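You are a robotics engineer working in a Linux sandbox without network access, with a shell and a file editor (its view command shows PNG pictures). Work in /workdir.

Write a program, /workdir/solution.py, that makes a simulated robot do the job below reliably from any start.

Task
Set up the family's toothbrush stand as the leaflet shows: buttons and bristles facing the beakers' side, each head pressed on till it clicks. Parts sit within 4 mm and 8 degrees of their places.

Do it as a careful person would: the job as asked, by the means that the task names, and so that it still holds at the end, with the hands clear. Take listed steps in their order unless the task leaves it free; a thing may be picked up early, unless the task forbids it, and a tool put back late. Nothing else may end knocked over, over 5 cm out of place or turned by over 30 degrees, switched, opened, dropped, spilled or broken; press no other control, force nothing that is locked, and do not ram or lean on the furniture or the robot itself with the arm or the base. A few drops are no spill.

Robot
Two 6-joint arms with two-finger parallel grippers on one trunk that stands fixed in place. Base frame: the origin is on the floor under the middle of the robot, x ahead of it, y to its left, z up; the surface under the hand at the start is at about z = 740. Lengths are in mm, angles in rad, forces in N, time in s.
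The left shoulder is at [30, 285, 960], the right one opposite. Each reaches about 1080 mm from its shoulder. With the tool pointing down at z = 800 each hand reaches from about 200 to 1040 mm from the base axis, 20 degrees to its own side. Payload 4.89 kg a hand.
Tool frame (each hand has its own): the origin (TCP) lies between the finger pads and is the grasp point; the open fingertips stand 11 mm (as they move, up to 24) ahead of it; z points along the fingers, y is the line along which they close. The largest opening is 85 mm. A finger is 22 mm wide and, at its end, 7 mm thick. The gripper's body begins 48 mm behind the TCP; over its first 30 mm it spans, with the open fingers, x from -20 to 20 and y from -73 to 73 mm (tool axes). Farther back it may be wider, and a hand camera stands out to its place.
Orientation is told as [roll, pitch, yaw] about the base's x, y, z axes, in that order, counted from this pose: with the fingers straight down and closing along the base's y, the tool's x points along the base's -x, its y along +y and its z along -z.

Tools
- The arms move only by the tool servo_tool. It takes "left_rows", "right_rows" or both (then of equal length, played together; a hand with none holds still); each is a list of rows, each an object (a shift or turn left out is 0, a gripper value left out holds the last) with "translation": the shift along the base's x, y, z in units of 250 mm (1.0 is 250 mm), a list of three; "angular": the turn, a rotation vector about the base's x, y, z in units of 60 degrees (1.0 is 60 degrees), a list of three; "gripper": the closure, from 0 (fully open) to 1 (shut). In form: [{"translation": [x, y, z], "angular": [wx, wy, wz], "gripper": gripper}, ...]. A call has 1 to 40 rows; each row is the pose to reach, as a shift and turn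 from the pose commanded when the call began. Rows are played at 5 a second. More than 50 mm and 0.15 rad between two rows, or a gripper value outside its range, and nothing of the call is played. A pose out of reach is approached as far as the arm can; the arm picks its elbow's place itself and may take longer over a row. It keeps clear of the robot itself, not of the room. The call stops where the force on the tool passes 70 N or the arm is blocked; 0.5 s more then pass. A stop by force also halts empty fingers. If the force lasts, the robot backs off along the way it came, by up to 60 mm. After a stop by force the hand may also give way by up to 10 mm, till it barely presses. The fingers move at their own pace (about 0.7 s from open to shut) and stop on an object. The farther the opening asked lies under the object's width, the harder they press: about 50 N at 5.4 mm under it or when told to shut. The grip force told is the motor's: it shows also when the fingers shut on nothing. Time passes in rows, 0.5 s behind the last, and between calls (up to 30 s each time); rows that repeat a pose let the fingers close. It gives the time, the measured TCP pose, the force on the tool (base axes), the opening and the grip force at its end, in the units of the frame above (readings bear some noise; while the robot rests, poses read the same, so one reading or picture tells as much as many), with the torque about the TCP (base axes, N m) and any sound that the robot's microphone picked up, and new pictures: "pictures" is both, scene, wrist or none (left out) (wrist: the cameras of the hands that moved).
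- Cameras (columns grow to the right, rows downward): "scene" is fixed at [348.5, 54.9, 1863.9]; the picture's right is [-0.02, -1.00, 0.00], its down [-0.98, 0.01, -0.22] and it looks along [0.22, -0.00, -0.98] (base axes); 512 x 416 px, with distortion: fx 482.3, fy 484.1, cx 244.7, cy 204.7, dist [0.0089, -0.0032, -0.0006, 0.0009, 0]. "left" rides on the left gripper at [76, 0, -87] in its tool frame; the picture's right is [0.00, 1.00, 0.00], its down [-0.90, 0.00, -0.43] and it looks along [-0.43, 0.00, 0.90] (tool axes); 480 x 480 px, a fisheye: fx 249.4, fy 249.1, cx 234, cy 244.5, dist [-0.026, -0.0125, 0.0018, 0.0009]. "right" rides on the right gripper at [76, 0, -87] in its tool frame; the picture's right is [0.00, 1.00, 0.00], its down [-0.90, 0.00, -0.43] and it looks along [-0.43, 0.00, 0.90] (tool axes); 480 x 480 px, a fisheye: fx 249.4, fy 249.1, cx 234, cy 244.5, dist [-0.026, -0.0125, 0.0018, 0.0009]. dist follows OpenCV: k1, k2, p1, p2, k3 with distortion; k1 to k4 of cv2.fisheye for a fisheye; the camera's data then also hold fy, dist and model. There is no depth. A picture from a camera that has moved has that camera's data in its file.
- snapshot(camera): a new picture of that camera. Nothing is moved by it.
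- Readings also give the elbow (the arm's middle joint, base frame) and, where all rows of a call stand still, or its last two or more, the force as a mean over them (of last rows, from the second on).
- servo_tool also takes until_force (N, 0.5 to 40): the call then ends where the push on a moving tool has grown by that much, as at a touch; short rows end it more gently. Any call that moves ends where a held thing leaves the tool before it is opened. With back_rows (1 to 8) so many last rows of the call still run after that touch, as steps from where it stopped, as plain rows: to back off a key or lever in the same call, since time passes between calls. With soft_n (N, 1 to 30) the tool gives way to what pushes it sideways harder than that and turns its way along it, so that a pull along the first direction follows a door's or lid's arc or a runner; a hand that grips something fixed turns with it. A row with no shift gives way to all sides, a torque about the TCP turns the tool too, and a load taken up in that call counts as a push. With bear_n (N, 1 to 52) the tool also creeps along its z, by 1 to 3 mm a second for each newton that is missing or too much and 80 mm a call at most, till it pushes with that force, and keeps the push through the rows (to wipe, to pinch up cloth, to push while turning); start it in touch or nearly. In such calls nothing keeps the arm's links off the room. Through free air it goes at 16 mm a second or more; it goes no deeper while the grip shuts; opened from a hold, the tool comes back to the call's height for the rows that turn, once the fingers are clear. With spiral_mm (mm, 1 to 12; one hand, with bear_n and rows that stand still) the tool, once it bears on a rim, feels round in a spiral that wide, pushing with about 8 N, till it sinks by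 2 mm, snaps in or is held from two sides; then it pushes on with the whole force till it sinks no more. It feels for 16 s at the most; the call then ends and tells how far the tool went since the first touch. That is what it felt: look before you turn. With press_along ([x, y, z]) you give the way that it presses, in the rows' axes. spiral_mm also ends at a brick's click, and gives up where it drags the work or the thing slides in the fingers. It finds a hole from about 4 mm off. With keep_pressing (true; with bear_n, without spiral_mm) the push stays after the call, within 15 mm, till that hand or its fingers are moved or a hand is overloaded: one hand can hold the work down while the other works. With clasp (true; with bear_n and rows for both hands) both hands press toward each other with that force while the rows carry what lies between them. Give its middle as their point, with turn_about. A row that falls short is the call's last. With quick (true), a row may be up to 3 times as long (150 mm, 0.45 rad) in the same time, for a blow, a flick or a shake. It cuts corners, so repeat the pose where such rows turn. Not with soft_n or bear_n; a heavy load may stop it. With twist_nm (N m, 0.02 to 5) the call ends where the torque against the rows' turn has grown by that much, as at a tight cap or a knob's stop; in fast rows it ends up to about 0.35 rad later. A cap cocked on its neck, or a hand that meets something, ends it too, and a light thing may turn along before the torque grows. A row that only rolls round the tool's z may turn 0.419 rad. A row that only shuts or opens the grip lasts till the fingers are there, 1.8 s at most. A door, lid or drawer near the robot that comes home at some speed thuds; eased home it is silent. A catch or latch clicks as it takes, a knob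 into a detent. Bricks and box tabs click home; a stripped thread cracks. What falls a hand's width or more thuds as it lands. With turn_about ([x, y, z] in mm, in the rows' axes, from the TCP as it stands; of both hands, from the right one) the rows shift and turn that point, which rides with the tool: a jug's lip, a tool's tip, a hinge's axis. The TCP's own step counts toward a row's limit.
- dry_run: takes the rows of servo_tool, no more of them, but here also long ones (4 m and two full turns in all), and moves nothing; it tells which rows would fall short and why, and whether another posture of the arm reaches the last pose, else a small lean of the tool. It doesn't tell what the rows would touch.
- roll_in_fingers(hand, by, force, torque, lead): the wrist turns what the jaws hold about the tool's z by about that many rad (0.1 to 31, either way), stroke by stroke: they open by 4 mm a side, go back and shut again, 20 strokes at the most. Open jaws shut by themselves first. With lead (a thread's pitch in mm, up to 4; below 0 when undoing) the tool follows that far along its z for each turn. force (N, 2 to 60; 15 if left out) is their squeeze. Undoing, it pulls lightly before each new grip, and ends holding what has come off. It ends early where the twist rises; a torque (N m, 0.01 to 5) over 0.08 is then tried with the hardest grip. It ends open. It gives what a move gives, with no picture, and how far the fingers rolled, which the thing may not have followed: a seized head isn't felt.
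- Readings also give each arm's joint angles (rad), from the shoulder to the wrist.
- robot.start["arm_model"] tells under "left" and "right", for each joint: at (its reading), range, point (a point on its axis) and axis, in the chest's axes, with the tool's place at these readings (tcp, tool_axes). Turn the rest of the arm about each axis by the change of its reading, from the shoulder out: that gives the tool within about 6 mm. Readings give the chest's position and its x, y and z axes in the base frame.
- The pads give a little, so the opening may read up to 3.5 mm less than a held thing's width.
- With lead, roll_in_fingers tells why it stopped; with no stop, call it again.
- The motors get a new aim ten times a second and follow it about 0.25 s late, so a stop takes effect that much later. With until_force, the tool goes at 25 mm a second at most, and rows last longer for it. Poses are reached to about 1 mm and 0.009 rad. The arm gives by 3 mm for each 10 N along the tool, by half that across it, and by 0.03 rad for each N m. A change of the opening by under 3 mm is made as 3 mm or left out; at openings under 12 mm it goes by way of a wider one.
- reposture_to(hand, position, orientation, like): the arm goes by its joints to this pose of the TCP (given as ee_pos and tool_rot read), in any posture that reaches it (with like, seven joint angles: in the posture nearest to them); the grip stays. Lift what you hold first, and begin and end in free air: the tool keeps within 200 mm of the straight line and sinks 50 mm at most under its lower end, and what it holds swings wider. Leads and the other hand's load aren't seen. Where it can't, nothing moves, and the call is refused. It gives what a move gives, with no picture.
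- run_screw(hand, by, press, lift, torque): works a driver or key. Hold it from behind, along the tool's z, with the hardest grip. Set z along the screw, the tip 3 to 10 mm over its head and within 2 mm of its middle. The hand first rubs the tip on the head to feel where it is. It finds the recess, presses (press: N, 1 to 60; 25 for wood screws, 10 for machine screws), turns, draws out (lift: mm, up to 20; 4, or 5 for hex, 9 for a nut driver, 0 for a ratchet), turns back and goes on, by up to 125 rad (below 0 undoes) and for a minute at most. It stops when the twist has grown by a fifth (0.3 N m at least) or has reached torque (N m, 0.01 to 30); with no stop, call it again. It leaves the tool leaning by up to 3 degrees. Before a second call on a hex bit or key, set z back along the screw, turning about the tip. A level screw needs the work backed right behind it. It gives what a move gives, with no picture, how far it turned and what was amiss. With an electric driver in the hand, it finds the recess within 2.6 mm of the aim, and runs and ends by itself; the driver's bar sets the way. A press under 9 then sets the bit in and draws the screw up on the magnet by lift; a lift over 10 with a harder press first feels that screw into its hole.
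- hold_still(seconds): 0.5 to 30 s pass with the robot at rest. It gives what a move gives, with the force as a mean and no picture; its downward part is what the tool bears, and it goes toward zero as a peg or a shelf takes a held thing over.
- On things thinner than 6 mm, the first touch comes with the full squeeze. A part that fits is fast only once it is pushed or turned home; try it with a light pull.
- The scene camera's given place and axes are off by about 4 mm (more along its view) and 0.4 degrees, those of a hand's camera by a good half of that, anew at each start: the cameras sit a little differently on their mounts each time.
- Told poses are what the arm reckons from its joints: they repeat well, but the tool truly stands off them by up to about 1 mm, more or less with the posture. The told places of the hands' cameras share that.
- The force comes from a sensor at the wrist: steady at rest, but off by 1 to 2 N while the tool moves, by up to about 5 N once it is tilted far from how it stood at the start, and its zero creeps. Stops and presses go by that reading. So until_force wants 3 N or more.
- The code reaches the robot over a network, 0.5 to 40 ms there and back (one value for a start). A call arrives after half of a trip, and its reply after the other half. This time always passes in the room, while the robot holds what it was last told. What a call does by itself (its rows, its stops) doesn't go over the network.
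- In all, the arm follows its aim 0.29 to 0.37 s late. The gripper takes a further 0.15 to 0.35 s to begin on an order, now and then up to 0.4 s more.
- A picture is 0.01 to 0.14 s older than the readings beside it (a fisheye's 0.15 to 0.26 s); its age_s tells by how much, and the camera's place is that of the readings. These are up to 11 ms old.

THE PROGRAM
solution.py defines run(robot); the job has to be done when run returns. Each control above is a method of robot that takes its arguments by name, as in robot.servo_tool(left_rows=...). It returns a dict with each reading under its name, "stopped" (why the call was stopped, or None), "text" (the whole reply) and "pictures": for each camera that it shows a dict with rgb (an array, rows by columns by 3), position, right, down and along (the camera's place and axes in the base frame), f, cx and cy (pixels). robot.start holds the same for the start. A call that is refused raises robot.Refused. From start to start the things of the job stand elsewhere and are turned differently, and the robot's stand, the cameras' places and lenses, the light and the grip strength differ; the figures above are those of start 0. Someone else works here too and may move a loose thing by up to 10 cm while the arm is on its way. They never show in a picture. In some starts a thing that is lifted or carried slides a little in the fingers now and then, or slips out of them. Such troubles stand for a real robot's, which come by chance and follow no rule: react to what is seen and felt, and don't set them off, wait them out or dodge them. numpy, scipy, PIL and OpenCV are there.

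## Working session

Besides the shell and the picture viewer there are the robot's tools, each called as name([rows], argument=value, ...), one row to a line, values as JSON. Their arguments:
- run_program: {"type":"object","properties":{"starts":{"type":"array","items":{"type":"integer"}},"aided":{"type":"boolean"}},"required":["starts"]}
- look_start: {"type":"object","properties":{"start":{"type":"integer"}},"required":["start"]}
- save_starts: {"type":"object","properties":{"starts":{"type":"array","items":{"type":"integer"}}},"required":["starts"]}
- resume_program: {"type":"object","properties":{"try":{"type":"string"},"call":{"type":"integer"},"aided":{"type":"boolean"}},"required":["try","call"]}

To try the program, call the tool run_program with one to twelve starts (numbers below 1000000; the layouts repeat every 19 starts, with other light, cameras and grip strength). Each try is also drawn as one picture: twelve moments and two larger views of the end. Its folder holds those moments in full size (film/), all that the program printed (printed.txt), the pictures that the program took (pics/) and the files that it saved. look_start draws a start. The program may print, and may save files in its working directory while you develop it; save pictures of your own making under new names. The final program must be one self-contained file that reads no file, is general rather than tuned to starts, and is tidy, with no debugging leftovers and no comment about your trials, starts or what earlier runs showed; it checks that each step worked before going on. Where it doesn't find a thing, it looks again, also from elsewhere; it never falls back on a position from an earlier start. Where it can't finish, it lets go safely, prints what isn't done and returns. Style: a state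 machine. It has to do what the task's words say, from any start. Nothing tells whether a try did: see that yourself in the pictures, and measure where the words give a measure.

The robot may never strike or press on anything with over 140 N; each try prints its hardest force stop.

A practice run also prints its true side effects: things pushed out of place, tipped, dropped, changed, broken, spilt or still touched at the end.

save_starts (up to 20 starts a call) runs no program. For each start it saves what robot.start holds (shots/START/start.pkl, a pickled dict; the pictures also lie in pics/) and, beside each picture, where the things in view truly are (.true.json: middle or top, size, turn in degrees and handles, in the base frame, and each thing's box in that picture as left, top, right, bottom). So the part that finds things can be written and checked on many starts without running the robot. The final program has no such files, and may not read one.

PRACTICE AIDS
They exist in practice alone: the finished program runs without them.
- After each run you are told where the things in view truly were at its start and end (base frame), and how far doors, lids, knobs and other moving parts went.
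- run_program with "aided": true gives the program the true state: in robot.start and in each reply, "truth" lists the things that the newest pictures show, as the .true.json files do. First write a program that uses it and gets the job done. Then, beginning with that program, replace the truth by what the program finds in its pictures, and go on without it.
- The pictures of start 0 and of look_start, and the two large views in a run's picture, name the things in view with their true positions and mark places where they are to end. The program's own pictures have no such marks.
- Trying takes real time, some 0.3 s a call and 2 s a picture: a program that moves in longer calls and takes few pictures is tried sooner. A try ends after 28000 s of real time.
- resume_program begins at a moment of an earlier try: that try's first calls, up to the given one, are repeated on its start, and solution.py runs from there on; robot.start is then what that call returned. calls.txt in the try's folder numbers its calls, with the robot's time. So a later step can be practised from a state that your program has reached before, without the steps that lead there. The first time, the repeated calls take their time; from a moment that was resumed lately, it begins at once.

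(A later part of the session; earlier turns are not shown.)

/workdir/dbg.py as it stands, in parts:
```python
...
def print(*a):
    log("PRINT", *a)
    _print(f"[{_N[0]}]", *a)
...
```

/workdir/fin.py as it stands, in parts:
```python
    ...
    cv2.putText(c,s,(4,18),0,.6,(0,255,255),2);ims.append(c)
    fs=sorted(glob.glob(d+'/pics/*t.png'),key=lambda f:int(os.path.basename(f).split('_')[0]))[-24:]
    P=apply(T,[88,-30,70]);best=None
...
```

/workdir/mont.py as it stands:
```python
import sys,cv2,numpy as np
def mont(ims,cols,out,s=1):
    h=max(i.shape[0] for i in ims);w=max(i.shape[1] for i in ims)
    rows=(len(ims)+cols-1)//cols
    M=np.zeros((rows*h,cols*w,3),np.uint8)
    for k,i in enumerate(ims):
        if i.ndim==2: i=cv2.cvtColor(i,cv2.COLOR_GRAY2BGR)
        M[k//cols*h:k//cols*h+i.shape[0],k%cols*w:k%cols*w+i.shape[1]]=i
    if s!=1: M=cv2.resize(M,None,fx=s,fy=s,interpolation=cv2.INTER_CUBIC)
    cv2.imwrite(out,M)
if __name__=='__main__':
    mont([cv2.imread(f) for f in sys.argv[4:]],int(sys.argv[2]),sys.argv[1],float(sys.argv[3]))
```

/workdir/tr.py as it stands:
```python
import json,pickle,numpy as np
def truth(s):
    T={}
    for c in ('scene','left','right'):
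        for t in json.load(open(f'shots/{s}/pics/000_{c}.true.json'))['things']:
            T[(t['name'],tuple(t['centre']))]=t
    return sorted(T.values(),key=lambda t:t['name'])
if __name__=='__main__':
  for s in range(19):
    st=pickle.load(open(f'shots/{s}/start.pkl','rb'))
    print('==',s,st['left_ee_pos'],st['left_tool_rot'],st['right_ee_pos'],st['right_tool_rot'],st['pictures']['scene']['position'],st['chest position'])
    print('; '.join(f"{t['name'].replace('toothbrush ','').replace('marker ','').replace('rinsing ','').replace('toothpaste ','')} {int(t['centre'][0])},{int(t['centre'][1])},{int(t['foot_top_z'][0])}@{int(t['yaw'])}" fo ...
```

View /workdir/v/b108.png

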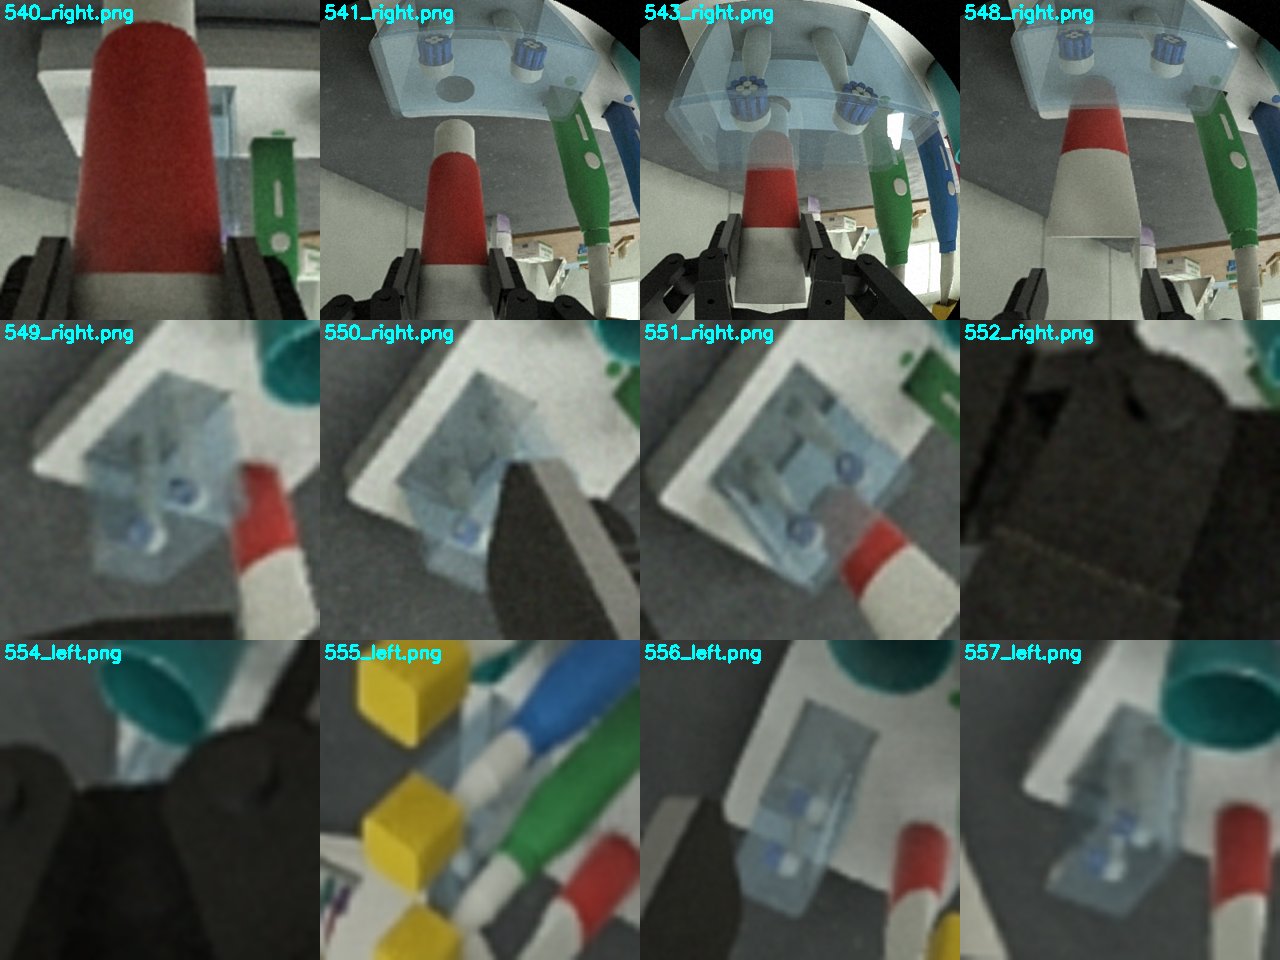

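```bash
cd /workdir && cat runs/023_start100/printed.txt; python - <<'E'
from dev import *
d='runs/023_start100'
fs=sorted(glob.glob(d+'/pics/*t.png'),key=lambda f:int(os.path.basename(f).split('_')[0]))[-9:]
ims=[]
for f in fs:
    c=cv2.imread(f);cv2.putText(c,os.path.basename(f),(4,18),0,.6,(255,255,0),2);ims.append(c)
cv2.imwrite('v/b100.png',np.vstack([np.hstack(ims[i:i+3]) for i in (0,3,6)]))
E
grep -n -i "ring" solution.py | grep -v -i "bring\|during\|string\|bearing\|spring" | head -40
```

```text
The toothbrush stand is set up.
105:    rings = [np.c_[outline(*(s[1:] if len(s) > 2 else s[1:] * 2)), np.full(32, s[0])] for s in sections]
106:    return apply(frame, np.array(rings).reshape(-1, 3)).reshape(len(sections), 32, 3)
171:RING_HEIGHT, HEAD_LENGTH, COVER_HEIGHT = 9.0, 69.0, 27.5
209:RING = Shape([(None, loft((0, 8.3), (RING_HEIGHT, 8.3)))], [block(8.3, 8.3, 0, RING_HEIGHT, 8.3)], 0, [lying(8.3)])
624:        rings = np.concatenate([np.linspace(a, b, int(norm(b.mean(0) - a.mean(0)) / 14) + 2)[:-1] + (b - a) / 50
641:            inside = (middle + (rings - middle) * 0.75).reshape(-1, 3)
642:            outside = (rings + 7 * unit(rings - rings.mean(1, keepdims=True))).reshape(-1, 3)
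764:        turns = [0.0] if upright and shape in (RING, BEAKER, HANDLE) else np.arange(0, period, 15 * DEG)
941:    rings = [np.linspace(a, b, 4)[:, ::4] for _, piece in thing.pieces for a, b in zip(piece, piece[1:])]
942:    points = apply(held, np.concatenate(rings).reshape(-1, 3))
1066:    RING: [Grip(ALL_ROUND, 5.5, 3.5, 16.3, 3.8, corner=7.5)],
1077:    RING: [Grip(ALL_ROUND, 6.5, 4.5, 16.3, 3.8, corner=-6)],
1334:    """The step of putting a part on the table. A righted ring drops the last bit, as the fingers stand out under it."""
1335:    drop = 10.0 if thing.shape is RING and not thing.upright else 0.0
1342:    rings = [Step(f"{h.colour} ring", RING, h.colour, h, pose(z=HANDLE_SHOULDER), HANDLE_LENGTH - HANDLE_SHOULDER)
1344:    home = HANDLE_SHOULDER + RING_HEIGHT
1345:    heads = [Step(f"head on the {h.name}", HEAD, None, h, pose(z=home), HANDLE_LENGTH - home, True, after=(ring,))
1346:             for h, ring in zip(handles, rings)]
1356:    return handles + rings + heads + covers + spares + [hood] + beakers + [tube]
1384:        order = (HEAD, HANDLE, BEAKER, TUBE, HOOD, COVER, RING)
1385:        names = dict(zip(order, ("head", "handle", "beaker", "tube", "hood", "cover", "ring")))
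1539:                    and (t is base or t is base.base or t.base is base) and t.shape in (HANDLE, RING, HEAD)
1567:        lifted, hovering = shifted(pick, UP * self.lift_off(thing)), shifted(place, UP * step.hover)
1568:        return bool(route(side, lifted, hovering, loaded, others))
1648:        """Whether the thing can slide that way without meeting another or nearing the table's edge."""
1777:LIGHT = (RING, HEAD, COVER)     # these don't swing between the pads under their own weight
```

View /workdir/v/b100.png

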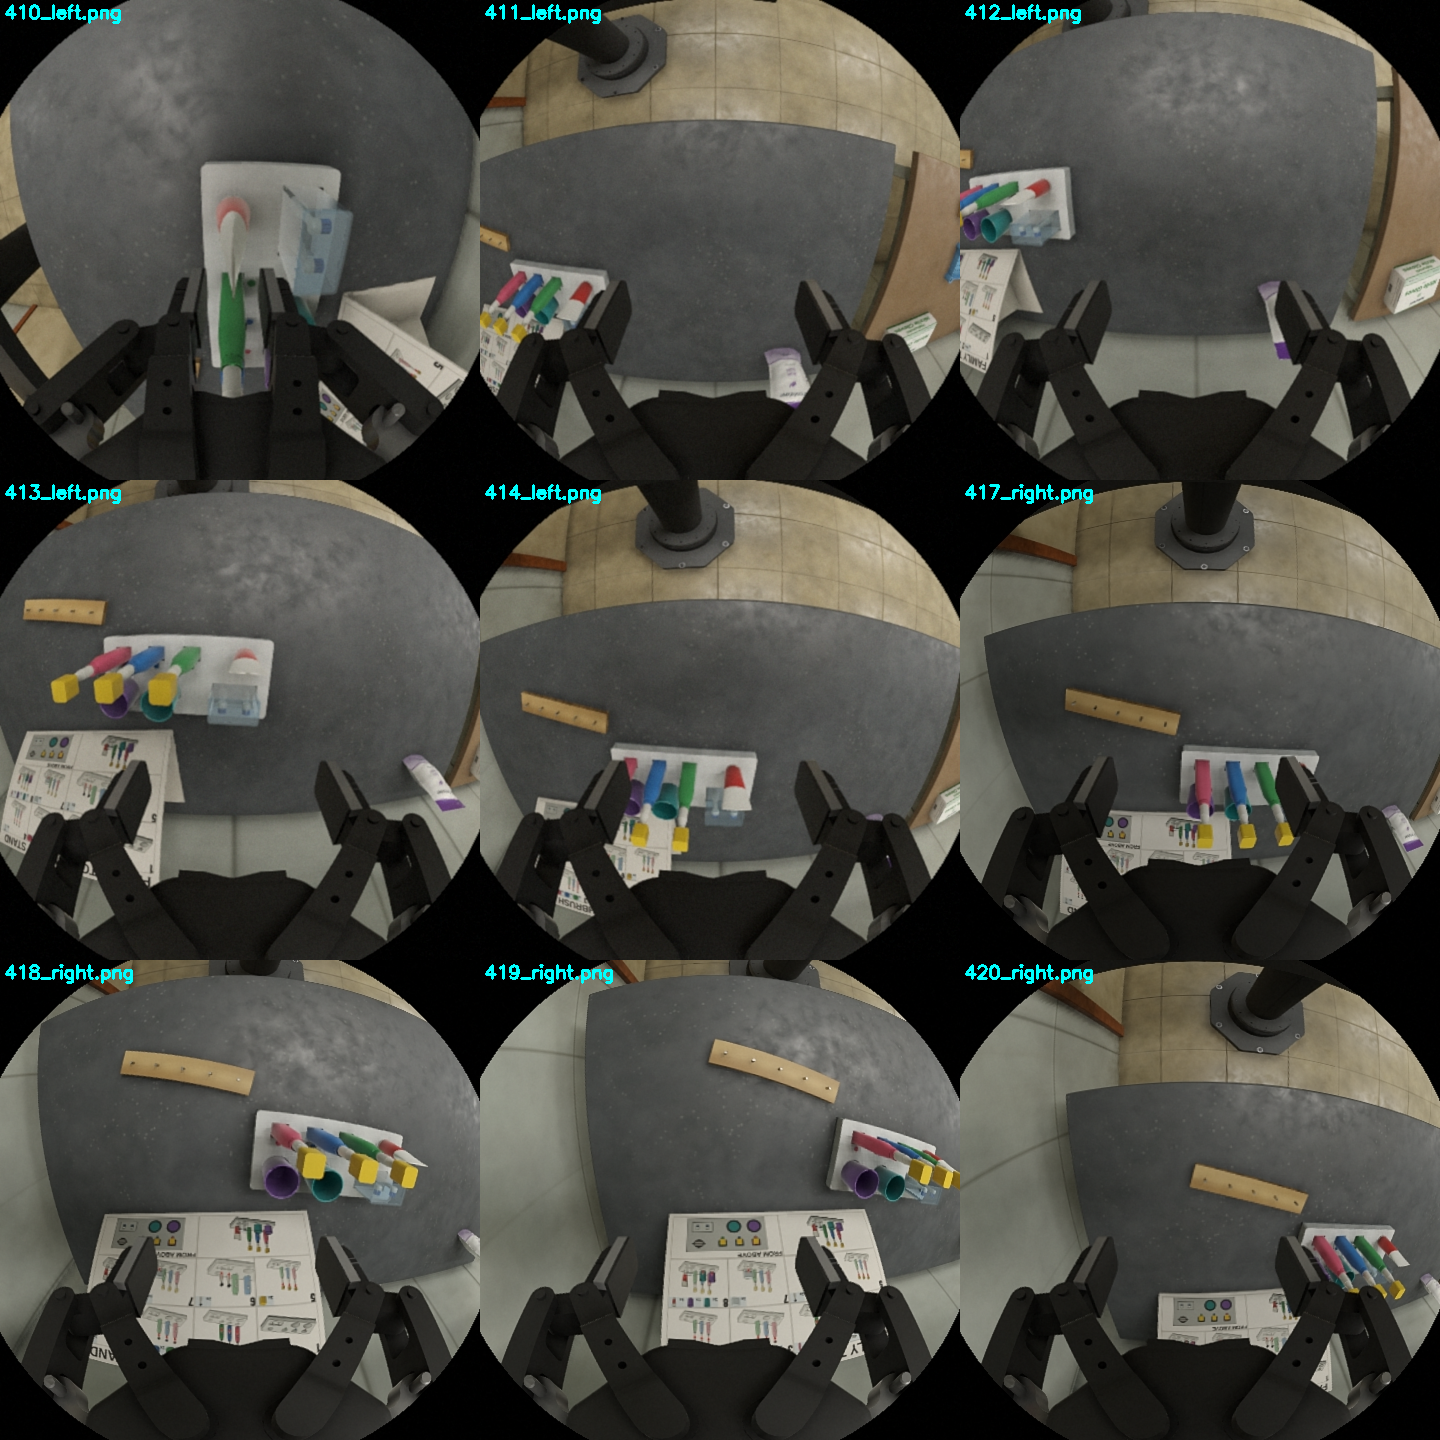

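```bash
cd /workdir && python - <<'E'
from dev import *
d='runs/023_start100/pics/'
ims=[]
for f,(u,v) in (('417_right.png',(280,325)),('413_left.png',(135,195)),('418_right.png',(340,190))):
    c=cv2.imread(d+f)[v-65:v+65,u-80:u+80]
    ims.append(cv2.resize(c,None,fx=3,fy=3,interpolation=cv2.INTER_CUBIC))
cv2.imwrite('v/c100.png',np.hstack(ims))
fs=sorted(glob.glob(d+'*t.png'),key=lambda f:int(os.path.basename(f).split('_')[0]))
print(len(fs),[os.path.basename(f) for f in fs])
sel=fs[25:73]
t=[]
for f in sel:
    c=cv2.resize(cv2.imread(f)[60:420,60:420],(190,190),interpolation=cv2.INTER_AREA);cv2.putText(c,os.path.basename(f)[:-4],(4,14),0,.45,(255,255,0),1);t.append(c)
cv2.imwrite('v/d100.png',np.vstack([np.hstack(t[i:i+8]) for i in range(0,48,8)]))
E
```

```text
136 ['000_left.png', '000_right.png', '002_right.png', '004_right.png', '005_right.png', '006_right.png', '009_left.png', '010_left.png', '012_left.png', '013_left.png', '014_left.png', '016_left.png', '019_right.png', '021_right.png', '026_left.png', '028_left.png', '032_left.png', '034_left.png', '037_left.png', '044_left.png', '047_left.png', '048_left.png', '052_left.png', '054_left.png', '057_left.png', '063_left.png', '067_left.png', '068_left.png', '072_left.png', '074_left.png', '077_left.png', '083_left.png', '085_left.png', '087_left.png', '090_left.png', '092_left.png', '095_left.png', '101_left.png', '103_left.png', '104_left.png', '108_left.png', '110_left.png', '112_left.png', '115_left.png', '120_left.png', '124_right.png', '125_right.png', '128_right.png', '131_right.png', '133_right.png', '139_right.png', '141_right.png', '142_right.png', '145_right.png', '148_right.png', '150_right.png', '159_right.png', '172_right.png', '174_right.png', '175_right.png', '179_right.png', '181_right.png',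 '183_right.png', '192_right.png', '202_right.png', '205_right.png', '206_right.png', '209_right.png', '211_right.png', '213_right.png', '222_right.png', '234_right.png', '237_left.png', '238_left.png', '241_left.png', '243_left.png', '246_left.png', '251_left.png', '253_left.png', '254_left.png', '257_left.png', '260_left.png', '262_left.png', '267_left.png', '269_left.png', '270_left.png', '274_left.png', '276_left.png', '278_left.png', '283_left.png', '285_left.png', '287_left.png', '290_left.png', '292_left.png', '294_left.png', '299_left.png', '310_left.png', '312_left.png', '313_left.png', '316_left.png', '318_left.png', '321_left.png', '329_left.png', '340_left.png', '344_right.png', '345_right.png', '348_right.png', '350_right.png', '352_right.png', '362_right.png', '364_right.png', '365_right.png', '368_right.png', '370_right.png', '372_right.png', '377_right.png', '381_left.png', '382_left.png', '385_left.png', '387_left.png', '389_left.png', '394_left.png', '397_left.png', '398_left.png', '401_left.png', '403_left.png', '405_left.png', '410_left.png', '411_left.png', '412_left.png', '413_left.png', '414_left.png', '417_right.png', '418_right.png', '419_right.png', '420_right.png']
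```

View /workdir/v/c100.png

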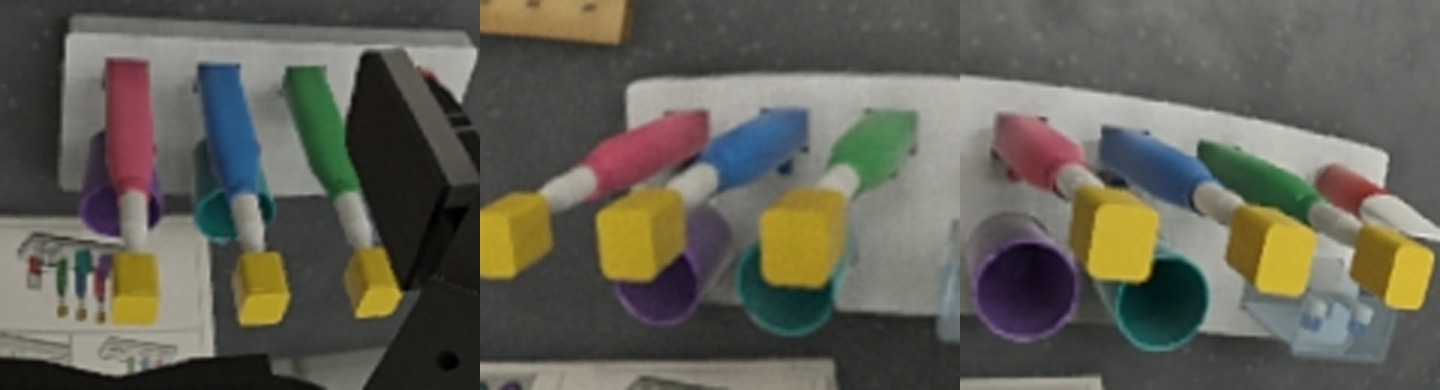

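View /workdir/v/d100.png

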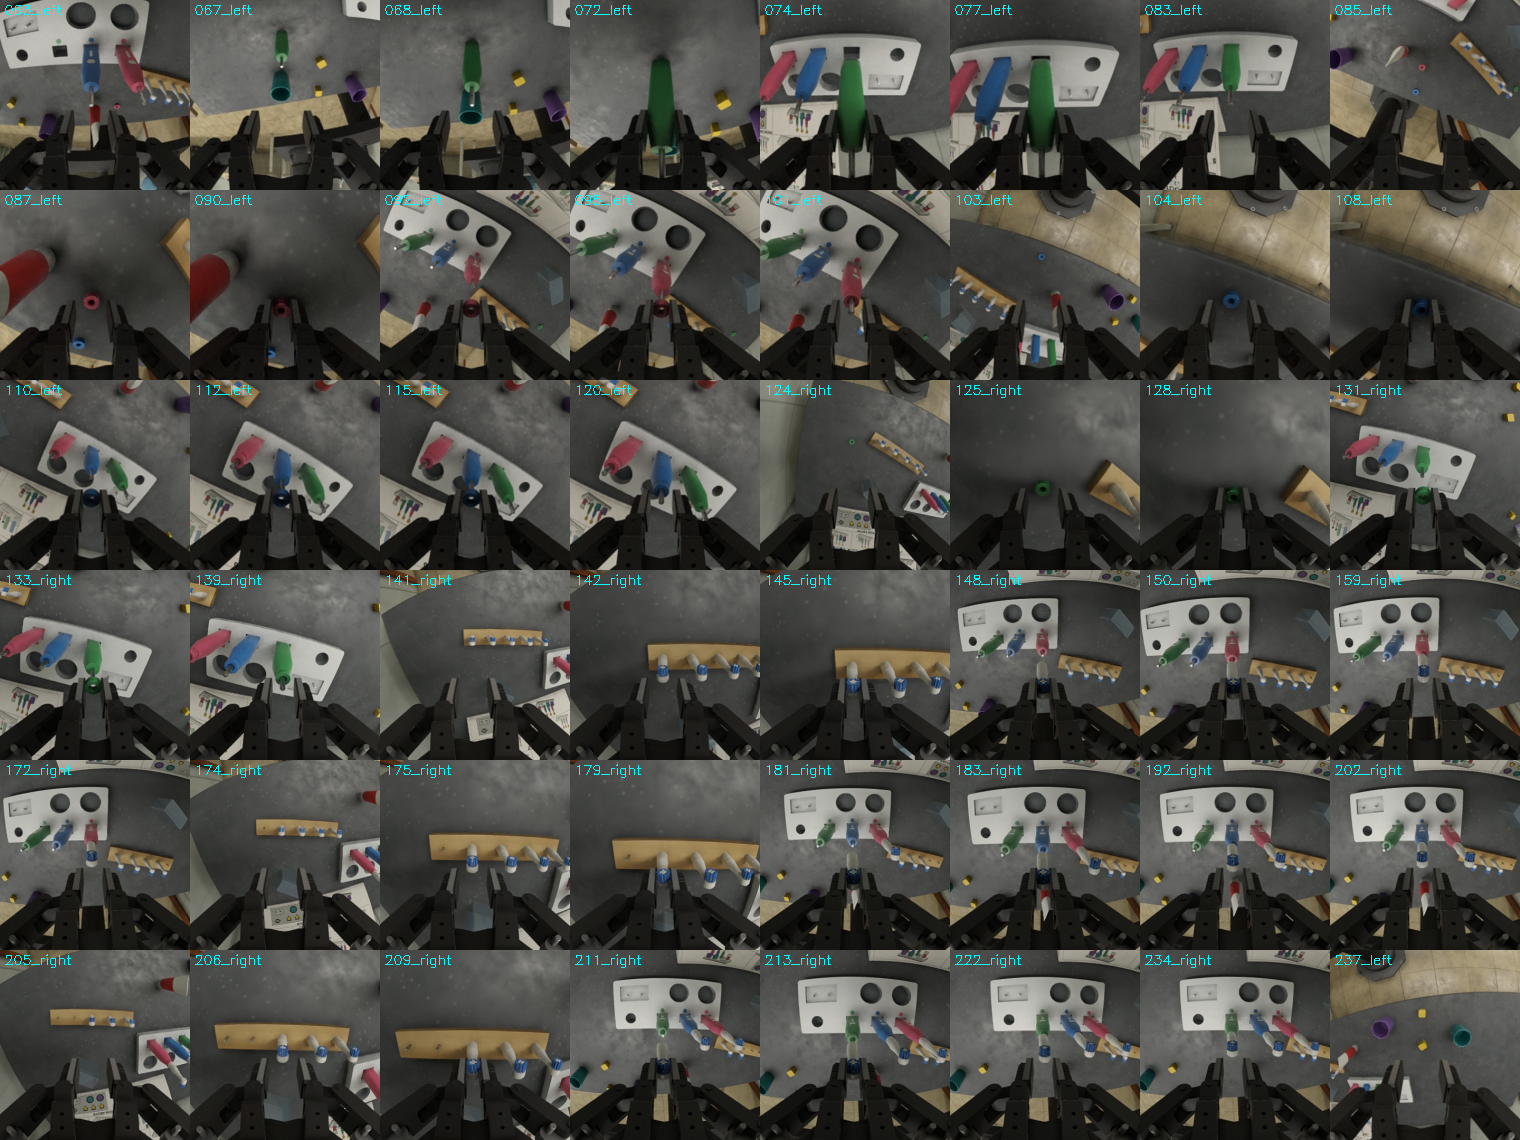

